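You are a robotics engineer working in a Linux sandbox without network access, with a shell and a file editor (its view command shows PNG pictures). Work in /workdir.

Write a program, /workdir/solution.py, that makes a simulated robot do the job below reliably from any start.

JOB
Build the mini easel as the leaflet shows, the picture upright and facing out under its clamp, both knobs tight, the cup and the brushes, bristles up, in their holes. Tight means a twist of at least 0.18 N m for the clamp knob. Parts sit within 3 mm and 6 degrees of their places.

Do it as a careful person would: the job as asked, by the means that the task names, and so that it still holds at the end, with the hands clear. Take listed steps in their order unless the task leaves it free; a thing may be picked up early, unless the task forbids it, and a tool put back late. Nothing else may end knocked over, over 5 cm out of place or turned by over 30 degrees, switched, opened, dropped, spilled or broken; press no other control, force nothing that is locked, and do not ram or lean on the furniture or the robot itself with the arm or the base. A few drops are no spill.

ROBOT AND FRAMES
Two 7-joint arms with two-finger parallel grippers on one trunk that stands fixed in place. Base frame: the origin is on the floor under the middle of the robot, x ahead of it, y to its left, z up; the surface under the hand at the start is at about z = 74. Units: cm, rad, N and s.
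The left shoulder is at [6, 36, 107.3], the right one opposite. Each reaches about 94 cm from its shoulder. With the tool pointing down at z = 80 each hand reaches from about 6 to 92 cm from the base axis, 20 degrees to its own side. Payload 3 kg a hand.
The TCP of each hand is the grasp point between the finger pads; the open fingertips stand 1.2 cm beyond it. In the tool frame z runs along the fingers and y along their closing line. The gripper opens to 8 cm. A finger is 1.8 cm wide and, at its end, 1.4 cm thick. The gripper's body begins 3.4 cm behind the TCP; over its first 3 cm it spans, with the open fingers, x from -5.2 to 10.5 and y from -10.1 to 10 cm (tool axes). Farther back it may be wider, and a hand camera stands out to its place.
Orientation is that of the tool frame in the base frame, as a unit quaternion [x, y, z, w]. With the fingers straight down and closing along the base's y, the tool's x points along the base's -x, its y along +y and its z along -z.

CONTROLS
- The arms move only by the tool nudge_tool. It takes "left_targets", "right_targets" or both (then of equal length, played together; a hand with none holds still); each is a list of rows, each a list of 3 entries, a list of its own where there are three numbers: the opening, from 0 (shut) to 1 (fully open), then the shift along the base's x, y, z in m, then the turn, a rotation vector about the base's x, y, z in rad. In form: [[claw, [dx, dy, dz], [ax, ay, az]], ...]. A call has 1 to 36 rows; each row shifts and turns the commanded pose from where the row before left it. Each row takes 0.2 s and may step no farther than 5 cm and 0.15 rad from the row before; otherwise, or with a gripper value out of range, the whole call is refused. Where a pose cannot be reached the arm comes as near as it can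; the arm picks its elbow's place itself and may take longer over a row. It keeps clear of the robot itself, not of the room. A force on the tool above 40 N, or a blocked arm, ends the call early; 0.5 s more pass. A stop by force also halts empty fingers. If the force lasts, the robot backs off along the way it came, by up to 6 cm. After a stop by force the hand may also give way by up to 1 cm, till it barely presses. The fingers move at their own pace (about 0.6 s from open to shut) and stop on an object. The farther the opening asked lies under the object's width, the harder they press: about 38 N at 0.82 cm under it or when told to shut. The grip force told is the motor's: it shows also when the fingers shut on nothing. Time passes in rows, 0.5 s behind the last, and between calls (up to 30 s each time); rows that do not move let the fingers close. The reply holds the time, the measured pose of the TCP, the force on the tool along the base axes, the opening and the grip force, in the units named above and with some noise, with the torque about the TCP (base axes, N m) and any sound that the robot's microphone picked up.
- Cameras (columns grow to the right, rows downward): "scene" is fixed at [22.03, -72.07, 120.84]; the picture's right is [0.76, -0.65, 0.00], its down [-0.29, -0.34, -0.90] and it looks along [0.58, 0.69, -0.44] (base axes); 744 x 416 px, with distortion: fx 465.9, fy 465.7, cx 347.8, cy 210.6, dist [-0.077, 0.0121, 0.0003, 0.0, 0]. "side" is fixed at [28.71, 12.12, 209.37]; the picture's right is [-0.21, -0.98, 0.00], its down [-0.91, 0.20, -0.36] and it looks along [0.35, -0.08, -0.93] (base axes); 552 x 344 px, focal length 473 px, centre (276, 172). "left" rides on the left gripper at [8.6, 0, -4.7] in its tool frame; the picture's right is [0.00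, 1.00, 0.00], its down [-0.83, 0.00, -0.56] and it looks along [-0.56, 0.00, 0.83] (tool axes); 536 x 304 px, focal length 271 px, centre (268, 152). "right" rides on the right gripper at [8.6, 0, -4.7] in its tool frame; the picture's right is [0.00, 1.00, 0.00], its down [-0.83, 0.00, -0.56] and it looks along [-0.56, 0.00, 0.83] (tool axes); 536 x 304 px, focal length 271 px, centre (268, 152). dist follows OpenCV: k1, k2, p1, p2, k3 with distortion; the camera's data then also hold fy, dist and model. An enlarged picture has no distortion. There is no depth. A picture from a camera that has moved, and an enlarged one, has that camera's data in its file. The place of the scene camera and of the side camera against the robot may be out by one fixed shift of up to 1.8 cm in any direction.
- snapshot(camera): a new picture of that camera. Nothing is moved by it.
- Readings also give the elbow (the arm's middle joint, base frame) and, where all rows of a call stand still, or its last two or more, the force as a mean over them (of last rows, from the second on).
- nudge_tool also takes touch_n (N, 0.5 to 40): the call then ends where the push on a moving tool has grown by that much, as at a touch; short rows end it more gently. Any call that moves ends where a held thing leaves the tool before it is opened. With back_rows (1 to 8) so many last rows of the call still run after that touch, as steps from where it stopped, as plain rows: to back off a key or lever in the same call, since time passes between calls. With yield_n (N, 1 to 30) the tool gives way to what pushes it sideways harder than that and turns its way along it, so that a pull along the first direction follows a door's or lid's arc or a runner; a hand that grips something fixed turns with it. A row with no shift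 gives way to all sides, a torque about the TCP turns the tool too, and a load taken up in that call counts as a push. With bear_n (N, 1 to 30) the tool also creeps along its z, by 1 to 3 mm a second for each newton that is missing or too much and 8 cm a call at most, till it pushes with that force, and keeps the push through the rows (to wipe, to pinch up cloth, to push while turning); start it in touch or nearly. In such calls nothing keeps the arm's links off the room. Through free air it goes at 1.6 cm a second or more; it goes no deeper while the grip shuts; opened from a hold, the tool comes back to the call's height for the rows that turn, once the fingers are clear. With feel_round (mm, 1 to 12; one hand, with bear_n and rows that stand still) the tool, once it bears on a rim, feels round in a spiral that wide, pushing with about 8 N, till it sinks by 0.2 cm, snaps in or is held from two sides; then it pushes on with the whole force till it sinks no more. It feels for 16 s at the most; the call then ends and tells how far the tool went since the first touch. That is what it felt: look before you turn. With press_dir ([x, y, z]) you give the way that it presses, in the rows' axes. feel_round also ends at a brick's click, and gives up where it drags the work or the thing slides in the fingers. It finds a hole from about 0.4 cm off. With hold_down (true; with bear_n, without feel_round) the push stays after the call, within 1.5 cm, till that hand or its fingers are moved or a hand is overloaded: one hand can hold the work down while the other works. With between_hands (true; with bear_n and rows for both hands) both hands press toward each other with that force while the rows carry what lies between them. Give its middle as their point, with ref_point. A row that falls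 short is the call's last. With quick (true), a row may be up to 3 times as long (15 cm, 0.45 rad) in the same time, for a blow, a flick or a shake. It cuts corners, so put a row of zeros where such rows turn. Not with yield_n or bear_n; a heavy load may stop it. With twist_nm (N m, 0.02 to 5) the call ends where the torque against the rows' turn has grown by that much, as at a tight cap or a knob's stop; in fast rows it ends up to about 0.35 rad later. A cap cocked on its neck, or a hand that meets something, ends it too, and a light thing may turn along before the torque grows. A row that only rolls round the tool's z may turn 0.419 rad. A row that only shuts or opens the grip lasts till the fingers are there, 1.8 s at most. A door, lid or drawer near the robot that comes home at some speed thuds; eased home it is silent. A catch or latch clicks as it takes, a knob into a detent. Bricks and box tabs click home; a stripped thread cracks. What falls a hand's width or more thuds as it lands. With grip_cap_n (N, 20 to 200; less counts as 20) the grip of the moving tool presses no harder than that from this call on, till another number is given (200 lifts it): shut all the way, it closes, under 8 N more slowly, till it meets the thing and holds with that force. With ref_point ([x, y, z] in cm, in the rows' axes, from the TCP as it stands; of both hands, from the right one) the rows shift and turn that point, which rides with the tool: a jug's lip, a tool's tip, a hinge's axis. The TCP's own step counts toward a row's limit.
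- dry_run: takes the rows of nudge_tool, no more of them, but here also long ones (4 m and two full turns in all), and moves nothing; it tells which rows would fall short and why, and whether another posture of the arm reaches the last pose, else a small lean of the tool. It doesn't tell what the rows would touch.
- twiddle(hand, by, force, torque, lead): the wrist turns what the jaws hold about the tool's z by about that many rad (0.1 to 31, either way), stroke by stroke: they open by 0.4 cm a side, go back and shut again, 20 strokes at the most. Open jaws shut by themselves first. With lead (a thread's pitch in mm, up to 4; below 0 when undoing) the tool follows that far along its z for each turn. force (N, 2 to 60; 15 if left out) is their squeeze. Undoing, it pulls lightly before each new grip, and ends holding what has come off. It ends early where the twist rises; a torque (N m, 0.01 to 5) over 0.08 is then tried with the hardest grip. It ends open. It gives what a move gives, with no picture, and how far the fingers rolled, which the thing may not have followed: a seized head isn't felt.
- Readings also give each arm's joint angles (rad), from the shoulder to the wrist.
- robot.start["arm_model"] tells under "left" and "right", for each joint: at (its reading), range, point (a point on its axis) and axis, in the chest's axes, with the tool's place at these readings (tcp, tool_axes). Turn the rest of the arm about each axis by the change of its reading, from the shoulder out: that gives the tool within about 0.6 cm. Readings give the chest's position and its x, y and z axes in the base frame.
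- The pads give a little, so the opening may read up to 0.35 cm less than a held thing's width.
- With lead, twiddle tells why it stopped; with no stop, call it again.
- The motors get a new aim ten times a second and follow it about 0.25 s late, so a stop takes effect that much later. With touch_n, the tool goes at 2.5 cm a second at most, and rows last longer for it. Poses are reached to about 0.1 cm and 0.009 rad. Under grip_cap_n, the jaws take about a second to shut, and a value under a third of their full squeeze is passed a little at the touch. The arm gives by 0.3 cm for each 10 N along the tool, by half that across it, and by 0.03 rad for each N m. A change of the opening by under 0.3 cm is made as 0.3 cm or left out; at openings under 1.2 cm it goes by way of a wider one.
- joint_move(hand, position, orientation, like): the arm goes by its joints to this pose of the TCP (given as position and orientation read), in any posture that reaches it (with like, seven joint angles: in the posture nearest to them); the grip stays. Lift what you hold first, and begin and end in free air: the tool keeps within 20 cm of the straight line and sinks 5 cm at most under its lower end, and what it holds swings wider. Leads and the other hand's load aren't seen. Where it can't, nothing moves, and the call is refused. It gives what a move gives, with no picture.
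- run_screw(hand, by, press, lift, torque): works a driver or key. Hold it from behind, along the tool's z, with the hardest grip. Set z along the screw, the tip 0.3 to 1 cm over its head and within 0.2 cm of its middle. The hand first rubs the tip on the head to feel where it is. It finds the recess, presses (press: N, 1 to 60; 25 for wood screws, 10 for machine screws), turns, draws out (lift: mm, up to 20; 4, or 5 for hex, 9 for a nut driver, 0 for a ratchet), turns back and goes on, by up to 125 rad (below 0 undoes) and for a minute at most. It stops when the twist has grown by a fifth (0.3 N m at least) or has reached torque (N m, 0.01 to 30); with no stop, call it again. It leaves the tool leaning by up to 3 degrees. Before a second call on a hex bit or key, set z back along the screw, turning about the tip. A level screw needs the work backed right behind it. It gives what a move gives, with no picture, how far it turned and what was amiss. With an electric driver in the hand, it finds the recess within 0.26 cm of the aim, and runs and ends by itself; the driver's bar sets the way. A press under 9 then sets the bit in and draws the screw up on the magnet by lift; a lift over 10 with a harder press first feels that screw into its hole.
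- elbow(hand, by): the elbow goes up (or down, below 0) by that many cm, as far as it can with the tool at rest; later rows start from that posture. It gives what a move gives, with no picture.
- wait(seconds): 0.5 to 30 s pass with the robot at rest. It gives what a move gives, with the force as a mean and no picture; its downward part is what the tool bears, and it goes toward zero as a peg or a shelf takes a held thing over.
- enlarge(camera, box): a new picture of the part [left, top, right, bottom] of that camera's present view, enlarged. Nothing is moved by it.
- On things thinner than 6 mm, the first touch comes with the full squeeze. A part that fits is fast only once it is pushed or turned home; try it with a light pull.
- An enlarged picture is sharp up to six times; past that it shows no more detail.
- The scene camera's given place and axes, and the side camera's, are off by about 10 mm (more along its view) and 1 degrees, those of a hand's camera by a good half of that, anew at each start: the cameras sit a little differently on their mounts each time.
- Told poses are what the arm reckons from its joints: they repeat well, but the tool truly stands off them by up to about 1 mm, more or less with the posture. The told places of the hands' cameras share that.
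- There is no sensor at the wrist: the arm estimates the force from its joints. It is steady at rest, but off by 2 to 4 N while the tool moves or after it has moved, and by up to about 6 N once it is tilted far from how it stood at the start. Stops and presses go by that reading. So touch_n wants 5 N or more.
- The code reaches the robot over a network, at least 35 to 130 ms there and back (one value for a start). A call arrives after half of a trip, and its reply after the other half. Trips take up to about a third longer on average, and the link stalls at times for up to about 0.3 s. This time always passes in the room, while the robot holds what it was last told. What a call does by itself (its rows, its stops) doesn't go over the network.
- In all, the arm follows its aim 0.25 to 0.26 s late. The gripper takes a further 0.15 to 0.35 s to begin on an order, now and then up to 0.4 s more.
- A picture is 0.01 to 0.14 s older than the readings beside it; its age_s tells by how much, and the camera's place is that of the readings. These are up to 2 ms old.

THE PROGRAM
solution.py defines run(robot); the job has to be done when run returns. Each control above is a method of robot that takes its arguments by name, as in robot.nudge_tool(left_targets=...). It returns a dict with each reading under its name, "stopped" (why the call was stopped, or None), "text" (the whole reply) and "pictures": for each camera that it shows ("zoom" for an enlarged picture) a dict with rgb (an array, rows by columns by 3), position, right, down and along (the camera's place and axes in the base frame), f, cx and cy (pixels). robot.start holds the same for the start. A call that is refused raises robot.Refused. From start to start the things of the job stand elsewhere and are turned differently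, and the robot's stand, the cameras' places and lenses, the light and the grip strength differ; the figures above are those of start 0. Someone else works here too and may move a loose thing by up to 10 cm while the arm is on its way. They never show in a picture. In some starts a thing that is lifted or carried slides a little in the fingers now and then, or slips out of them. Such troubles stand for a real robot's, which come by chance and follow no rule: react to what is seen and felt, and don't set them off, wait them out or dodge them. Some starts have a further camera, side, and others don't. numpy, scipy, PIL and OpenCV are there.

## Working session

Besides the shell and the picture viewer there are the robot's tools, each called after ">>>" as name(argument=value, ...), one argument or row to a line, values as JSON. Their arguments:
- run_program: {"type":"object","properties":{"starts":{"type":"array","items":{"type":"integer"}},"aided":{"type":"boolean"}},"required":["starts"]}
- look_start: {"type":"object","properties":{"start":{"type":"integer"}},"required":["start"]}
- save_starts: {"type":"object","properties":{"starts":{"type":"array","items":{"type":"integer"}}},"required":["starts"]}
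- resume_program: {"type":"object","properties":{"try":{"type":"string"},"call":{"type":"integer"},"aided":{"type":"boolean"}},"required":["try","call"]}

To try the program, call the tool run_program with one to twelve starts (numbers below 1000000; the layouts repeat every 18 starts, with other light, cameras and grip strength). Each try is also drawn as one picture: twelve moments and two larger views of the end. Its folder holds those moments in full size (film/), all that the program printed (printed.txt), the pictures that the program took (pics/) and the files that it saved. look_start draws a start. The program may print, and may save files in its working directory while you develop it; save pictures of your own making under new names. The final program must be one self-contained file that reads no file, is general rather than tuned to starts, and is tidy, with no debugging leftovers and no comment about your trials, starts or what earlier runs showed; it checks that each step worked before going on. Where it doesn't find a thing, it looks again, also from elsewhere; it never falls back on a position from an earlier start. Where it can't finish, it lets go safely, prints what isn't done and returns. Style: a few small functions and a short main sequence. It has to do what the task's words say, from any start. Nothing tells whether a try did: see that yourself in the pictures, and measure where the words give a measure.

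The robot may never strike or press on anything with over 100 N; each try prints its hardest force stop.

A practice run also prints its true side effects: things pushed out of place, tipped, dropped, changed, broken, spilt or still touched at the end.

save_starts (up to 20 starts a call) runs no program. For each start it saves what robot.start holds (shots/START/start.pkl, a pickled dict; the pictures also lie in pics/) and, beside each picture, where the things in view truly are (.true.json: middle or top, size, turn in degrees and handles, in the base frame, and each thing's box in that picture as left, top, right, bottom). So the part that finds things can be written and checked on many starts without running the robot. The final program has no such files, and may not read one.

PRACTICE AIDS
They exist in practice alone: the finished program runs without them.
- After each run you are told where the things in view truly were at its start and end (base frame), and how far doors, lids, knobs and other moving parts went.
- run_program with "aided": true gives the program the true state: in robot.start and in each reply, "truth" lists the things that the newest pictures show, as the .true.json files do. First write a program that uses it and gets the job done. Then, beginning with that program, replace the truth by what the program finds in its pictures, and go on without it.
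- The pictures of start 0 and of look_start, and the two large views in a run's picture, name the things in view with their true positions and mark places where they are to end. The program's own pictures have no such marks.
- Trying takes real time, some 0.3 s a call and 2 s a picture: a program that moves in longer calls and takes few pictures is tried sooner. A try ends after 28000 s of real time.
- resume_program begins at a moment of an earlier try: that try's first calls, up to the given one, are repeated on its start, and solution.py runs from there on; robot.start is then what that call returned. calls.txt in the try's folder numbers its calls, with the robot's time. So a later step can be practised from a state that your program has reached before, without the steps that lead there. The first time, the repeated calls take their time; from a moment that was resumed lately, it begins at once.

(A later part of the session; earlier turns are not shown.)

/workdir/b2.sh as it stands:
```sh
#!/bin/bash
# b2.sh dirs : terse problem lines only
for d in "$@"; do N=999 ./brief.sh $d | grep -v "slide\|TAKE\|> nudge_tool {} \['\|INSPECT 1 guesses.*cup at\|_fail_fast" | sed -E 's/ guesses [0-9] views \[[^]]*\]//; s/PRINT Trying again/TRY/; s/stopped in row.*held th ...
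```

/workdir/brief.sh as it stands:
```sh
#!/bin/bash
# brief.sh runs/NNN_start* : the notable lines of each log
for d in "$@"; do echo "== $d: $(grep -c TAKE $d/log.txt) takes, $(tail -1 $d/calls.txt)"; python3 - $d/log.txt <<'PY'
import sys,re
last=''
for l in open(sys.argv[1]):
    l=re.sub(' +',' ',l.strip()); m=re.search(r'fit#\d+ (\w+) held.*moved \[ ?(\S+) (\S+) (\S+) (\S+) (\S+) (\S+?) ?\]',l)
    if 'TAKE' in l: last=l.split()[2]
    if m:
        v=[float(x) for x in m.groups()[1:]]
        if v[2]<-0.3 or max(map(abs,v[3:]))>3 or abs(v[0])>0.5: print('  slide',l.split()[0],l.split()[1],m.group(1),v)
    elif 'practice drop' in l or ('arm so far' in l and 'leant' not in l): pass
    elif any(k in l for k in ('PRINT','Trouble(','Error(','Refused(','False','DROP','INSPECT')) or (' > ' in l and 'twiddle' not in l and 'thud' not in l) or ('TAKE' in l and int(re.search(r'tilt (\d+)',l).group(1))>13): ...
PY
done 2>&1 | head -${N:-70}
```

>>> run_program(
  starts=[135,140,141,142,143,144,145,146,147,148,149,150],
  aided=true,
)

```text
start 135: the program ran to its end; ended at 1475 s after 752 calls; force stops 0; side effects: none; picture: runs/069_start135/film.png
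truly, at the start (base frame, cm): easel base middle [71.2, 6.8, 76.7], turned -179.0 degrees; easel post middle [80.9, 35.5, 85.7], turned -86.0 degrees; spacer block middle [44.2, 4.0, 75.1], turned 66.0 degrees; stubby brush middle [81.6, 25.0, 81.1], turned -86.0 degrees; easel post middle [81.3, 30.0, 85.7], turned -86.0 degrees; spacer block middle [65.8, 37.6, 75.1], turned 62.0 degrees; stubby brush middle [81.9, 20.5, 81.1], turned -86.0 degrees; canvas ledge middle [48.4, 37.5, 74.9], turned 56.0 degrees; posy canvas middle [73.1, -19.3, 80.1], turned -115.0 degrees; canvas clamp middle [55.6, -18.5, 74.8], turned -87.0 degrees; top rail middle [47.2, -9.9, 74.6], turned -101.0 degrees; dipping cup middle [69.3, 26.2, 76.4], turned -147.0 degrees; clamp knob middle [48.7, 14.6, 74.9], turned 60.0 degrees; clamp knob middle [57.1, -5.8, 74.9], turned -25.0 degrees; canvas holder middle [73.1, -19.3, 75.3], turned -115.0 degrees; parts holder middle [81.4, 28.0, 75.5], turned -86.0 degrees
truly, at the end (base frame, cm): easel base middle [49.9, 14.0, 76.7], turned -90.0 degrees; easel post middle [54.7, 8.0, 86.8], turned 0.0 degrees; spacer block middle [53.6, 8.0, 80.2], turned 0.0 degrees; stubby brush middle [43.9, 22.0, 82.1], turned 180.0 degrees; easel post middle [54.7, 20.0, 86.8], turned 179.0 degrees; spacer block middle [53.5, 20.0, 80.2], turned 90.0 degrees; stubby brush middle [44.0, 17.5, 82.1], turned -1.0 degrees; canvas ledge middle [52.9, 14.0, 82.4], turned -90.0 degrees; posy canvas middle [53.4, 13.8, 88.2], turned -90.0 degrees; canvas clamp middle [55.2, 14.0, 93.8], turned -90.0 degrees; top rail middle [56.7, 14.0, 96.6], turned -90.0 degrees; dipping cup middle [44.0, 7.8, 77.8], turned 3.0 degrees; clamp knob middle [56.8, 20.0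, 98.2], turned 41.0 degrees; clamp knob middle [56.8, 8.1, 98.2], turned -28.0 degrees

start 140: the program ran to its end; ended at 1557 s after 780 calls; force stops 0; side effects: none; picture: runs/069_start140/film.png
truly, at the start (base frame, cm): easel base middle [77.1, 6.2, 76.7], turned -136.0 degrees; easel post middle [78.1, 39.6, 85.7], turned -104.0 degrees; spacer block middle [49.4, 17.5, 75.1], turned 13.0 degrees; stubby brush middle [75.5, 29.5, 81.1], turned -104.0 degrees; easel post middle [76.7, 34.3, 85.7], turned -104.0 degrees; spacer block middle [48.9, 40.4, 75.1], turned -58.0 degrees; stubby brush middle [74.4, 25.1, 81.1], turned -104.0 degrees; canvas ledge middle [64.6, 31.7, 74.9], turned 95.0 degrees; posy canvas middle [82.1, -18.6, 80.1], turned -105.0 degrees; canvas clamp middle [72.4, -24.6, 74.8], turned -90.0 degrees; top rail middle [61.8, -30.3, 74.6], turned -110.0 degrees; dipping cup middle [49.8, -1.0, 76.4], turned 63.0 degrees; clamp knob middle [54.9, 13.0, 74.9], turned 145.0 degrees; clamp knob middle [60.4, 2.5, 74.9], turned -166.0 degrees; canvas holder middle [82.1, -18.6, 75.3], turned -105.0 degrees; parts holder middle [76.2, 32.4, 75.5], turned -104.0 degrees
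truly, at the end (base frame, cm): easel base middle [58.1, -4.1, 76.7], turned -90.0 degrees; easel post middle [62.8, -10.1, 86.8], turned 0.0 degrees; spacer block middle [61.6, -10.1, 80.2], turned -90.0 degrees; stubby brush middle [52.2, 4.0, 82.1], turned 180.0 degrees; easel post middle [62.9, 1.9, 86.8], turned 179.0 degrees; spacer block middle [61.7, 1.9, 80.2], turned -91.0 degrees; stubby brush middle [52.2, -0.5, 82.1], turned -61.0 degrees; canvas ledge middle [61.0, -4.1, 82.4], turned -90.0 degrees; posy canvas middle [61.5, -4.2, 88.2], turned -90.0 degrees; canvas clamp middle [63.4, -4.1, 93.8], turned -90.0 degrees; top rail middle [64.8, -4.2, 96.6], turned -90.0 degrees; dipping cup middle [52.0, -10.2, 77.8], turned 93.0 degrees; clamp knob middle [65.0, 1.9, 98.2], turned 98.0 degrees; clamp knob middle [64.9, -10.1, 98.2], turned -173.0 degrees

start 141: the program ran to its end; ended at 1661 s after 819 calls; force stops 0; side effects: none; picture: runs/069_start141/film.png
truly, at the start (base frame, cm): easel base middle [65.7, 6.6, 76.7], turned 79.0 degrees; easel post middle [59.9, 39.0, 85.7], turned -67.0 degrees; spacer block middle [45.7, -4.5, 75.1], turned -20.0 degrees; stubby brush middle [64.0, 29.3, 81.1], turned -67.0 degrees; easel post middle [62.1, 33.9, 85.7], turned -67.0 degrees; spacer block middle [51.5, 15.0, 75.1], turned 6.0 degrees; stubby brush middle [65.8, 25.2, 81.1], turned -67.0 degrees; canvas ledge middle [40.9, 36.4, 74.9], turned 96.0 degrees; posy canvas middle [67.3, -21.7, 80.1], turned -114.0 degrees; canvas clamp middle [52.9, -22.7, 74.8], turned 108.0 degrees; top rail middle [40.8, -26.1, 74.6], turned -116.0 degrees; dipping cup middle [37.2, -6.0, 76.4], turned 176.0 degrees; clamp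 knob middle [44.2, 1.2, 74.9], turned 131.0 degrees; clamp knob middle [72.4, -9.7, 74.9], turned -115.0 degrees; parts holder middle [62.9, 32.1, 75.5], turned -67.0 degrees; canvas holder middle [67.3, -21.7, 75.3], turned -114.0 degrees
truly, at the end (base frame, cm): easel base middle [58.2, -0.1, 76.7], turned -90.0 degrees; easel post middle [63.0, -6.1, 86.8], turned 0.0 degrees; spacer block middle [61.8, -6.1, 80.2], turned 0.0 degrees; stubby brush middle [52.2, 7.9, 82.1], turned -60.0 degrees; easel post middle [63.0, 5.9, 86.8], turned -180.0 degrees; spacer block middle [61.7, 5.9, 80.2], turned 90.0 degrees; stubby brush middle [52.1, 3.4, 82.1], turned 30.0 degrees; canvas ledge middle [61.1, -0.1, 82.4], turned -90.0 degrees; posy canvas middle [61.6, 0.0, 88.2], turned -90.0 degrees; canvas clamp middle [63.5, -0.1, 93.8], turned -90.0 degrees; top rail middle [64.9, 0.0, 96.6], turned -90.0 degrees; dipping cup middle [52.2, -6.3, 77.8], turned -124.0 degrees; clamp knob middle [65.1, 5.9, 98.2], turned 7.0 degrees; clamp knob middle [65.1, -6.1, 98.2], turned 165.0 degrees

start 142: the program ran to its end; ended at 1422 s after 719 calls; force stops 0; side effects: none; picture: runs/069_start142/film.png
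truly, at the start (base frame, cm): easel base middle [63.6, 5.6, 76.7], turned 18.0 degrees; easel post middle [74.1, 35.7, 85.7], turned -51.0 degrees; spacer block middle [50.5, 29.2, 75.1], turned 176.0 degrees; stubby brush middle [80.6, 27.5, 81.1], turned -51.0 degrees; easel post middle [77.5, 31.4, 85.7], turned -51.0 degrees; spacer block middle [51.9, 22.4, 75.1], turned -90.0 degrees; stubby brush middle [83.5, 24.0, 81.1], turned -51.0 degrees; canvas ledge middle [57.8, 45.5, 74.9], turned -161.0 degrees; posy canvas middle [71.3, -17.4, 80.1], turned -109.0 degrees; canvas clamp middle [61.3, -26.9, 74.8], turned -89.0 degrees; top rail middle [54.0, -21.5, 74.6], turned -99.0 degrees; dipping cup middle [44.3, 7.2, 76.4], turned 167.0 degrees; clamp knob middle [46.9, -10.6, 74.9], turned -117.0 degrees; clamp knob middle [53.8, 35.0, 74.9], turned -171.0 degrees; canvas holder middle [71.3, -17.4, 75.3], turned -109.0 degrees; easel leaflet middle [92.9, -24.5, 87.3], turned -79.0 degrees
truly, at the end (base frame, cm): easel base middle [58.0, 4.0, 76.7], turned -90.0 degrees; easel post middle [62.8, -2.0, 86.8], turned 0.0 degrees; spacer block middle [61.6, 10.0, 80.2], turned -90.0 degrees; stubby brush middle [52.1, 11.9, 82.1], turned -63.0 degrees; easel post middle [62.7, 10.0, 86.8], turned 179.0 degrees; spacer block middle [61.7, -2.0, 80.2], turned -180.0 degrees; stubby brush middle [52.0, 7.5, 82.1], turned 0.0 degrees; canvas ledge middle [61.0, 4.0, 82.4], turned -90.0 degrees; posy canvas middle [61.4, 4.0, 88.2], turned -89.0 degrees; canvas clamp middle [63.2, 4.0, 93.8], turned -90.0 degrees; top rail middle [64.7, 4.0, 96.6], turned -90.0 degrees; dipping cup middle [52.2, -2.4, 77.8], turned -163.0 degrees; clamp knob middle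 [64.9, -1.9, 98.2], turned -96.0 degrees; clamp knob middle [64.8, 10.0, 98.2], turned 75.0 degrees

start 143: the program ran to its end; ended at 1889 s after 1013 calls; force stops 0; side effects: none; picture: runs/069_start143/film.png
truly, at the start (base frame, cm): easel base middle [70.2, 7.7, 76.7], turned 174.0 degrees; easel post middle [64.2, 40.8, 85.7], turned -112.0 degrees; spacer block middle [35.6, 14.6, 75.1], turned -93.0 degrees; stubby brush middle [60.3, 31.1, 81.1], turned -112.0 degrees; easel post middle [62.2, 35.7, 85.7], turned -112.0 degrees; spacer block middle [33.5, 24.1, 75.1], turned 60.0 degrees; stubby brush middle [58.6, 26.9, 81.1], turned -112.0 degrees; canvas ledge middle [48.1, 13.8, 74.9], turned 19.0 degrees; posy canvas middle [60.7, -28.2, 80.1], turned -98.0 degrees; canvas clamp middle [48.2, -35.4, 74.8], turned 79.0 degrees; top rail middle [42.2, -15.0, 74.6], turned 97.0 degrees; dipping cup middle [51.6, -7.9, 76.4], turned -145.0 degrees; clamp knob middle [34.6, -17.8, 74.9], turned 85.0 degrees; clamp knob middle [40.2, -0.8, 74.9], turned 86.0 degrees; canvas holder middle [60.7, -28.2, 75.3], turned -98.0 degrees; parts holder middle [61.4, 33.9, 75.5], turned -112.0 degrees
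truly, at the end (base frame, cm): easel base middle [58.1, -4.0, 76.7], turned -90.0 degrees; easel post middle [62.8, -10.0, 86.8], turned -1.0 degrees; spacer block middle [61.7, -10.0, 80.2], turned -91.0 degrees; stubby brush middle [52.1, 4.1, 82.1], turned 150.0 degrees; easel post middle [62.8, 2.0, 86.8], turned 178.0 degrees; spacer block middle [61.7, 2.0, 80.2], turned 0.0 degrees; stubby brush middle [52.1, -0.5, 82.1], turned -119.0 degrees; canvas ledge middle [61.0, -4.0, 82.4], turned -90.0 degrees; posy canvas middle [61.4, -3.9, 88.2], turned -90.0 degrees; canvas clamp middle [63.2, -4.0, 93.8], turned -90.0 degrees; top rail middle [64.7, -4.0, 96.6], turned 90.0 degrees; dipping cup middle [52.1, -10.1, 77.8], turned 167.0 degrees; clamp knob middle [64.8, -10.0, 98.2], turned 114.0 degrees; clamp knob middle [64.8, 2.0, 98.2], turned -21.0 degrees

start 144: the program ran to its end; ended at 1560 s after 776 calls; force stops 0; side effects: none; picture: runs/069_start144/film.png
truly, at the start (base frame, cm): easel base middle [85.0, 6.7, 76.7], turned 4.0 degrees; easel post middle [78.6, 37.4, 85.7], turned -68.0 degrees; spacer block middle [50.3, 4.9, 75.1], turned 69.0 degrees; stubby brush middle [82.4, 27.7, 81.1], turned -68.0 degrees; easel post middle [80.6, 32.3, 85.7], turned -68.0 degrees; spacer block middle [64.6, 17.3, 75.1], turned -166.0 degrees; stubby brush middle [84.1, 23.5, 81.1], turned -68.0 degrees; canvas ledge middle [59.7, 26.5, 74.9], turned 179.0 degrees; posy canvas middle [81.3, -22.3, 80.1], turned -74.0 degrees; canvas clamp middle [71.4, -20.0, 74.8], turned -87.0 degrees; top rail middle [55.1, -31.3, 74.6], turned -51.0 degrees; dipping cup middle [53.6, -11.9, 76.4], turned -126.0 degrees; clamp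 knob middle [61.3, -13.4, 74.9], turned 86.0 degrees; clamp knob middle [67.4, -4.1, 74.9], turned 20.0 degrees; canvas holder middle [81.3, -22.3, 75.3], turned -74.0 degrees; parts holder middle [81.3, 30.4, 75.5], turned -68.0 degrees
truly, at the end (base frame, cm): easel base middle [58.3, -0.1, 76.7], turned -90.0 degrees; easel post middle [63.1, -6.0, 86.8], turned 0.0 degrees; spacer block middle [62.0, -6.0, 80.2], turned 90.0 degrees; stubby brush middle [52.3, 7.8, 82.1], turned 1.0 degrees; easel post middle [63.0, 5.9, 86.8], turned 179.0 degrees; spacer block middle [61.8, 6.0, 80.2], turned -89.0 degrees; stubby brush middle [52.4, 3.4, 82.1], turned -29.0 degrees; canvas ledge middle [61.3, 0.0, 82.4], turned -89.0 degrees; posy canvas middle [61.6, -0.1, 88.2], turned -89.0 degrees; canvas clamp middle [63.5, 0.0, 93.8], turned -90.0 degrees; top rail middle [64.9, 0.0, 96.6], turned 90.0 degrees; dipping cup middle [52.3, -6.4, 77.8], turned -126.0 degrees; clamp knob middle [65.1, -6.0, 98.2], turned 142.0 degrees; clamp knob middle [65.0, 5.9, 98.2], turned -100.0 degrees

start 145: the program ran to its end; ended at 3396 s after 1831 calls; force stops 0; side effects: none; picture: runs/069_start145/film.png
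truly, at the start (base frame, cm): easel base middle [63.1, -3.7, 76.7], turned -99.0 degrees; easel post middle [80.0, 26.8, 85.7], turned -79.0 degrees; spacer block middle [49.6, 21.6, 75.1], turned -61.0 degrees; stubby brush middle [81.9, 16.5, 81.1], turned -79.0 degrees; easel post middle [81.0, 21.4, 85.7], turned -79.0 degrees; spacer block middle [48.4, 6.7, 75.1], turned -40.0 degrees; stubby brush middle [82.8, 12.0, 81.1], turned -79.0 degrees; canvas ledge middle [61.0, 20.0, 74.9], turned 56.0 degrees; posy canvas middle [77.4, -29.9, 80.1], turned -95.0 degrees; canvas clamp middle [57.7, -25.8, 74.8], turned -80.0 degrees; top rail middle [45.4, -18.6, 74.6], turned -56.0 degrees; dipping cup middle [79.8, -5.5, 76.4], turned -71.0 degrees; clamp knob middle [47.5, 14.3, 74.9], turned 139.0 degrees; clamp knob middle [43.9, 0.1, 74.9], turned -143.0 degrees; parts holder middle [81.4, 19.4, 75.5], turned -79.0 degrees; canvas holder middle [77.4, -29.9, 75.3], turned -95.0 degrees
truly, at the end (base frame, cm): easel base middle [58.1, -4.0, 76.7], turned -91.0 degrees; easel post middle [62.8, -10.0, 86.8], turned -2.0 degrees; spacer block middle [61.7, 2.0, 80.2], turned -91.0 degrees; stubby brush middle [52.2, 4.1, 82.1], turned -31.0 degrees; easel post middle [62.9, 2.0, 86.8], turned 88.0 degrees; spacer block middle [61.6, -10.0, 80.2], turned 179.0 degrees; stubby brush middle [52.2, -0.4, 82.1], turned -1.0 degrees; canvas ledge middle [61.1, -4.0, 82.4], turned -91.0 degrees; posy canvas middle [61.4, -4.1, 88.2], turned -91.0 degrees; canvas clamp middle [63.2, -4.1, 93.8], turned -90.0 degrees; top rail middle [64.7, -4.0, 96.6], turned 89.0 degrees; dipping cup middle [52.0, -10.2, 77.8], turned 19.0 degrees; clamp knob middle [64.9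, 1.9, 98.2], turned 34.0 degrees; clamp knob middle [64.8, -10.1, 98.2], turned -100.0 degrees

start 146: the program ran to its end; ended at 1495 s after 753 calls; force stops 0; side effects: none; picture: runs/069_start146/film.png
truly, at the start (base frame, cm): easel base middle [49.5, 8.2, 76.7], turned -85.0 degrees; easel post middle [57.6, 44.0, 85.7], turned -76.0 degrees; spacer block middle [34.4, -4.3, 75.1], turned -88.0 degrees; stubby brush middle [60.2, 33.8, 81.1], turned -76.0 degrees; easel post middle [59.0, 38.7, 85.7], turned -76.0 degrees; spacer block middle [66.0, 19.6, 75.1], turned -120.0 degrees; stubby brush middle [61.2, 29.4, 81.1], turned -76.0 degrees; canvas ledge middle [41.4, 34.8, 74.9], turned 171.0 degrees; posy canvas middle [61.0, -20.9, 80.1], turned -89.0 degrees; canvas clamp middle [47.6, -19.2, 74.8], turned -116.0 degrees; top rail middle [32.4, -20.9, 74.6], turned 128.0 degrees; dipping cup middle [36.2, 25.8, 76.4], turned 90.0 degrees; clamp knob middle [63.6, 1.3, 74.9], turned -50.0 degrees; clamp knob middle [64.9, -5.0, 74.9], turned 171.0 degrees; canvas holder middle [61.0, -20.9, 75.3], turned -89.0 degrees; parts holder middle [59.4, 36.7, 75.5], turned -76.0 degrees
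truly, at the end (base frame, cm): easel base middle [57.9, 4.0, 76.7], turned -90.0 degrees; easel post middle [62.7, -2.0, 86.8], turned -1.0 degrees; spacer block middle [61.6, -2.0, 80.2], turned 0.0 degrees; stubby brush middle [52.0, 11.9, 82.1], turned -179.0 degrees; easel post middle [62.6, 10.0, 86.8], turned 179.0 degrees; spacer block middle [61.5, 10.0, 80.2], turned 1.0 degrees; stubby brush middle [52.0, 7.5, 82.1], turned 31.0 degrees; canvas ledge middle [60.9, 4.0, 82.4], turned -89.0 degrees; posy canvas middle [61.3, 4.0, 88.2], turned -89.0 degrees; canvas clamp middle [63.1, 4.0, 93.8], turned -89.0 degrees; top rail middle [64.5, 4.0, 96.7], turned 91.0 degrees; dipping cup middle [52.0, -2.3, 77.8], turned 120.0 degrees; clamp knob middle [64.7, 10.0, 98.2], turned 144.0 degrees; clamp knob middle [64.8, -1.9, 98.2], turned -140.0 degrees; parts holder middle [59.5, 36.7, 75.5], turned -76.0 degrees

start 147: the program ran to its end; ended at 2619 s after 1423 calls; force stops 0; side effects: none; picture: runs/069_start147/film.png
truly, at the start (base frame, cm): easel base middle [62.2, -11.7, 76.7], turned 16.0 degrees; easel post middle [66.1, 27.4, 85.7], turned -88.0 degrees; spacer block middle [39.3, 19.2, 75.1], turned -116.0 degrees; stubby brush middle [66.4, 16.9, 81.1], turned -88.0 degrees; easel post middle [66.3, 21.9, 85.7], turned -88.0 degrees; spacer block middle [44.0, 8.9, 75.1], turned 153.0 degrees; stubby brush middle [66.6, 12.4, 81.1], turned -88.0 degrees; canvas ledge middle [44.4, 34.7, 74.9], turned -96.0 degrees; posy canvas middle [68.6, -36.6, 80.1], turned -94.0 degrees; canvas clamp middle [56.9, -34.8, 74.8], turned -93.0 degrees; top rail middle [40.2, -33.8, 74.6], turned 71.0 degrees; dipping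 cup middle [44.4, -0.2, 76.4], turned -89.0 degrees; clamp knob middle [82.1, -4.9, 74.9], turned 96.0 degrees; clamp knob middle [49.7, 10.1, 74.9], turned 83.0 degrees; canvas holder middle [68.6, -36.6, 75.3], turned -94.0 degrees; easel leaflet middle [90.9, -37.7, 87.3], turned -93.0 degrees
truly, at the end (base frame, cm): easel base middle [58.1, -8.1, 76.7], turned -90.0 degrees; easel post middle [62.9, -14.0, 86.8], turned -1.0 degrees; spacer block middle [61.7, -2.1, 80.2], turned 180.0 degrees; stubby brush middle [52.1, -0.1, 82.1], turned -179.0 degrees; easel post middle [62.8, -2.1, 86.8], turned 0.0 degrees; spacer block middle [61.7, -14.0, 80.2], turned 90.0 degrees; stubby brush middle [52.1, -4.6, 82.1], turned -60.0 degrees; canvas ledge middle [61.1, -8.1, 82.4], turned -90.0 degrees; posy canvas middle [61.5, -8.1, 88.2], turned -90.0 degrees; canvas clamp middle [63.3, -8.0, 93.8], turned -90.0 degrees; top rail middle [64.8, -8.0, 96.6], turned 90.0 degrees; dipping cup middle [52.1, -14.4, 77.8], turned -71.0 degrees; clamp knob middle [65.0, -14.0, 98.2], turned -101.0 degrees; clamp knob middle [64.9, -2.1, 98.2], turned 34.0 degrees

start 148: the program ran to its end; ended at 1713 s after 871 calls; force stops 0; side effects: none; picture: runs/069_start148/film.png
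truly, at the start (base frame, cm): easel base middle [66.8, 2.5, 76.7], turned 103.0 degrees; easel post middle [71.4, 32.6, 85.7], turned -121.0 degrees; spacer block middle [45.3, 7.3, 75.1], turned 28.0 degrees; stubby brush middle [66.0, 23.5, 81.1], turned -121.0 degrees; easel post middle [68.6, 27.8, 85.7], turned -121.0 degrees; spacer block middle [55.5, 28.5, 75.1], turned 43.0 degrees; stubby brush middle [63.7, 19.7, 81.1], turned -121.0 degrees; canvas ledge middle [47.0, 39.5, 74.9], turned 153.0 degrees; posy canvas middle [65.8, -28.1, 80.1], turned -92.0 degrees; canvas clamp middle [50.6, -27.6, 74.8], turned -5.0 degrees; top rail middle [38.7, -8.8, 74.6], turned 83.0 degrees; dipping cup middle [49.3, 17.5, 76.4], turned -116.0 degrees; clamp knob middle [51.9, -10.3, 74.9], turned 95.0 degrees; clamp knob middle [43.5, 25.4, 74.9], turned -54.0 degrees; canvas holder middle [65.8, -28.1, 75.3], turned -92.0 degrees; parts holder middle [67.6, 26.1, 75.5], turned -121.0 degrees
truly, at the end (base frame, cm): easel base middle [58.1, -4.0, 76.7], turned -90.0 degrees; easel post middle [62.8, -10.0, 86.8], turned -1.0 degrees; spacer block middle [61.6, -10.0, 80.2], turned -90.0 degrees; stubby brush middle [52.2, 4.1, 82.1], turned 150.0 degrees; easel post middle [62.8, 2.0, 86.8], turned 178.0 degrees; spacer block middle [61.7, 2.0, 80.2], turned 90.0 degrees; stubby brush middle [52.1, -0.4, 82.1], turned -150.0 degrees; canvas ledge middle [61.0, -4.0, 82.4], turned -90.0 degrees; posy canvas middle [61.4, -4.0, 88.2], turned -90.0 degrees; canvas clamp middle [63.2, -4.0, 93.8], turned -90.0 degrees; top rail middle [64.7, -4.0, 96.6], turned 90.0 degrees; dipping cup middle [52.0, -10.2, 77.8], turned -146.0 degrees; clamp knob middle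 [64.8, -10.0, 98.2], turned 112.0 degrees; clamp knob middle [64.8, 2.0, 98.2], turned -178.0 degrees

start 149: the program ran to its end; ended at 1499 s after 762 calls; force stops 0; side effects: none; picture: runs/069_start149/film.png
truly, at the start (base frame, cm): easel base middle [68.0, 18.3, 76.7], turned -178.0 degrees; easel post middle [78.0, 48.2, 85.7], turned -85.0 degrees; spacer block middle [50.3, 17.5, 75.1], turned -108.0 degrees; stubby brush middle [78.9, 37.7, 81.1], turned -85.0 degrees; easel post middle [78.5, 42.7, 85.7], turned -85.0 degrees; spacer block middle [43.7, 36.8, 75.1], turned -141.0 degrees; stubby brush middle [79.3, 33.2, 81.1], turned -85.0 degrees; canvas ledge middle [58.3, 40.4, 74.9], turned 77.0 degrees; posy canvas middle [70.9, -14.9, 80.1], turned -90.0 degrees; canvas clamp middle [61.6, -13.0, 74.8], turned -90.0 degrees; top rail middle [51.1, -22.3, 74.6], turned 99.0 degrees; dipping cup middle [72.1, 4.9, 76.4], turned 64.0 degrees; clamp knob middle [60.0, 4.5, 74.9], turned 83.0 degrees; clamp knob middle [45.5, 29.5, 74.9], turned -157.0 degrees; canvas holder middle [70.9, -14.9, 75.3], turned -90.0 degrees; easel leaflet middle [89.5, -20.5, 87.3], turned -93.0 degrees
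truly, at the end (base frame, cm): easel base middle [54.0, 14.0, 76.7], turned -91.0 degrees; easel post middle [58.7, 7.9, 86.8], turned -1.0 degrees; spacer block middle [57.6, 8.0, 80.2], turned -91.0 degrees; stubby brush middle [48.1, 22.0, 82.1], turned 180.0 degrees; easel post middle [58.9, 19.9, 86.8], turned 179.0 degrees; spacer block middle [57.7, 20.0, 80.2], turned 180.0 degrees; stubby brush middle [48.1, 17.6, 82.1], turned -31.0 degrees; canvas ledge middle [57.0, 14.0, 82.4], turned -91.0 degrees; posy canvas middle [57.4, 13.9, 88.2], turned -91.0 degrees; canvas clamp middle [59.3, 13.9, 93.8], turned -91.0 degrees; top rail middle [60.7, 13.8, 96.6], turned 89.0 degrees; dipping cup middle [47.9, 7.8, 77.8], turned 94.0 degrees; clamp knob middle [60.8, 7.9, 98.2], turned 42.0 degrees; clamp knob middle [60.9, 19.9, 98.2], turned -177.0 degrees

start 150: the program ran to its end; ended at 1686 s after 838 calls; force stops 0; side effects: none; picture: runs/069_start150/film.png
truly, at the start (base frame, cm): easel base middle [61.4, 14.6, 76.7], turned -92.0 degrees; easel post middle [69.4, 50.0, 85.7], turned -67.0 degrees; spacer block middle [75.4, 20.5, 75.1], turned -121.0 degrees; stubby brush middle [73.6, 40.4, 81.1], turned -67.0 degrees; easel post middle [71.6, 45.0, 85.7], turned -67.0 degrees; spacer block middle [45.5, 11.7, 75.1], turned -107.0 degrees; stubby brush middle [75.4, 36.3, 81.1], turned -67.0 degrees; canvas ledge middle [45.9, 52.2, 74.9], turned 88.0 degrees; posy canvas middle [67.8, -17.3, 80.1], turned -118.0 degrees; canvas clamp middle [56.9, -15.3, 74.8], turned -90.0 degrees; top rail middle [42.5, -15.8, 74.6], turned 129.0 degrees; dipping cup middle [45.7, -1.1, 76.4], turned 132.0 degrees; clamp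 knob middle [42.6, 40.1, 74.9], turned -64.0 degrees; clamp knob middle [59.1, 34.2, 74.9], turned -73.0 degrees; parts holder middle [72.4, 43.1, 75.5], turned -67.0 degrees; canvas holder middle [67.8, -17.3, 75.3], turned -118.0 degrees
truly, at the end (base frame, cm): easel base middle [54.2, 13.9, 76.7], turned -90.0 degrees; easel post middle [58.9, 7.9, 86.8], turned -1.0 degrees; spacer block middle [57.8, 19.9, 80.2], turned -90.0 degrees; stubby brush middle [48.2, 21.9, 82.1], turned 180.0 degrees; easel post middle [58.9, 19.9, 86.8], turned 178.0 degrees; spacer block middle [57.8, 7.9, 80.2], turned 90.0 degrees; stubby brush middle [48.2, 17.4, 82.1], turned -30.0 degrees; canvas ledge middle [57.1, 13.9, 82.4], turned -90.0 degrees; posy canvas middle [57.5, 13.8, 88.2], turned -90.0 degrees; canvas clamp middle [59.3, 13.9, 93.8], turned -90.0 degrees; top rail middle [60.8, 13.9, 96.6], turned 90.0 degrees; dipping cup middle [48.2, 7.7, 77.8], turned 102.0 degrees; clamp knob middle [60.9, 19.9, 98.2], turned -102.0 degrees; clamp knob middle [61.0, 7.9, 98.2], turned -152.0 degrees
```

```bash
cd /workdir; T=8 ./b2.sh runs/069_start14[3578] ; grep -h "PRINT" runs/069_start1{35,40,41,42,44,46,49,50}/log.txt | cut -c1-150
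```

```text
== runs/069_start143: 18 takes, 1013 1889.1 s wait
  [381] > nudge_tool {} slip
  [381] TRY: the right hand did not arrive: slip
  [470] INSPECT 1 -> ledge at [48. 14. 74.9] tilt 0 [([48.0, 14.0, 74.9], 0)]
  [678] INSPECT 30 -> clamp at [ 49.3 -41.1 74.8] tilt 0 [([49.3, -41.0, 74.8], 0)]
  [824] THREADED False
  [689] TRY: the post cannot be found.
  [909] INSPECT 30 -> post at [64.5 -3.1 85.4] tilt 33 [([64.6, -3.1, 85.3], 33)]
  [1255] TRY: the fingers missed the knob.
  [1343] INSPECT 18 -> knob at [42.2 -6.7 75. ] tilt 0 [([42.3, -6.8, 74.9], 0)]
  [1406] TRY: the right hand did not arrive: slip
  [1494] INSPECT 30 -> cup at [ 64.8 -17.3 76. ] tilt 90 [([64.9, -17.3, 76.0], 90)]
  [1696] INSPECT 1 -> cup none [([54.7, 21.4, 76.4], 0)]
  [1723] INSPECT 10 -> cup at [54.6 21.4 76.4] tilt 0 [([54.7, 21.4, 76.4], 0)]
  [374] INSPECT 30 -> post none [([62.9, -14.0, 86.8], 11), ([71.4, -0.5, 75.7], 96)]
  [643] TRY: the post cannot be found.
  [731] INSPECT 30 -> post at [71.2 -0.4 75.7] tilt 95 [([71.4, -0.5, 75.7], 96)]
  [915] > nudge_tool {} slip
  [915] TRY: the right hand did not arrive: slip
  [1003] INSPECT 1 -> canvas at [ 68.6 -37.5 80.2] tilt 0 [([68.6, -37.5, 80.1], 0)]
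  [1221] TRY: the fingers met something at the cup.
  [1309] INSPECT 17 -> cup at [43.9 5. 76.4] tilt 0 [([43.9, 4.9, 76.4], 0)]
== runs/069_start148: 17 takes, 871 1713.0 s wait
  [461] TRY: the clamp is not where it was expected.
  [554] INSPECT 30 -> clamp at [ 42.4 -26.8 74.8] tilt 0 [([42.3, -26.8, 74.8], 0)]
[144] PRINT Trying again: the left hand did not arrive: stopped in row 9 (left hand): the held thing left the tool; the commanded pose is now the meas
[503] PRINT Trying again: the fingers missed the rail.
```

```bash
cd /workdir && ls src && wc -l src/*.py && cat b2.sh
```

```text
1_shapes.py
2_vision.py
3_arm.py
4_find.py
5_plan.py
6_measure.py
7_job.py
  284 src/1_shapes.py
  142 src/2_vision.py
  223 src/3_arm.py
  285 src/4_find.py
  280 src/5_plan.py
  237 src/6_measure.py
  330 src/7_job.py
 1781 total
#!/bin/bash
# b2.sh dirs : terse problem lines only
for d in "$@"; do N=999 ./brief.sh $d | grep -v "slide\|TAKE\|> nudge_tool {} \['\|INSPECT 1 guesses.*cup at\|_fail_fast" | sed -E 's/ guesses [0-9] views \[[^]]*\]//; s/PRINT Trying again/TRY/; s/stopped in row.*held thing left.*/slip/; s/ fits.*//' | awk '{k=$0; sub(/^ *\[[0-9]+\]/,"",k); gsub(/INSPECT [0-9]+/,"",k); if(!(k in s) || /DROP/){s[k]=1; print}}' | cut -c1-150 | tail -${T:-8}; done
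```

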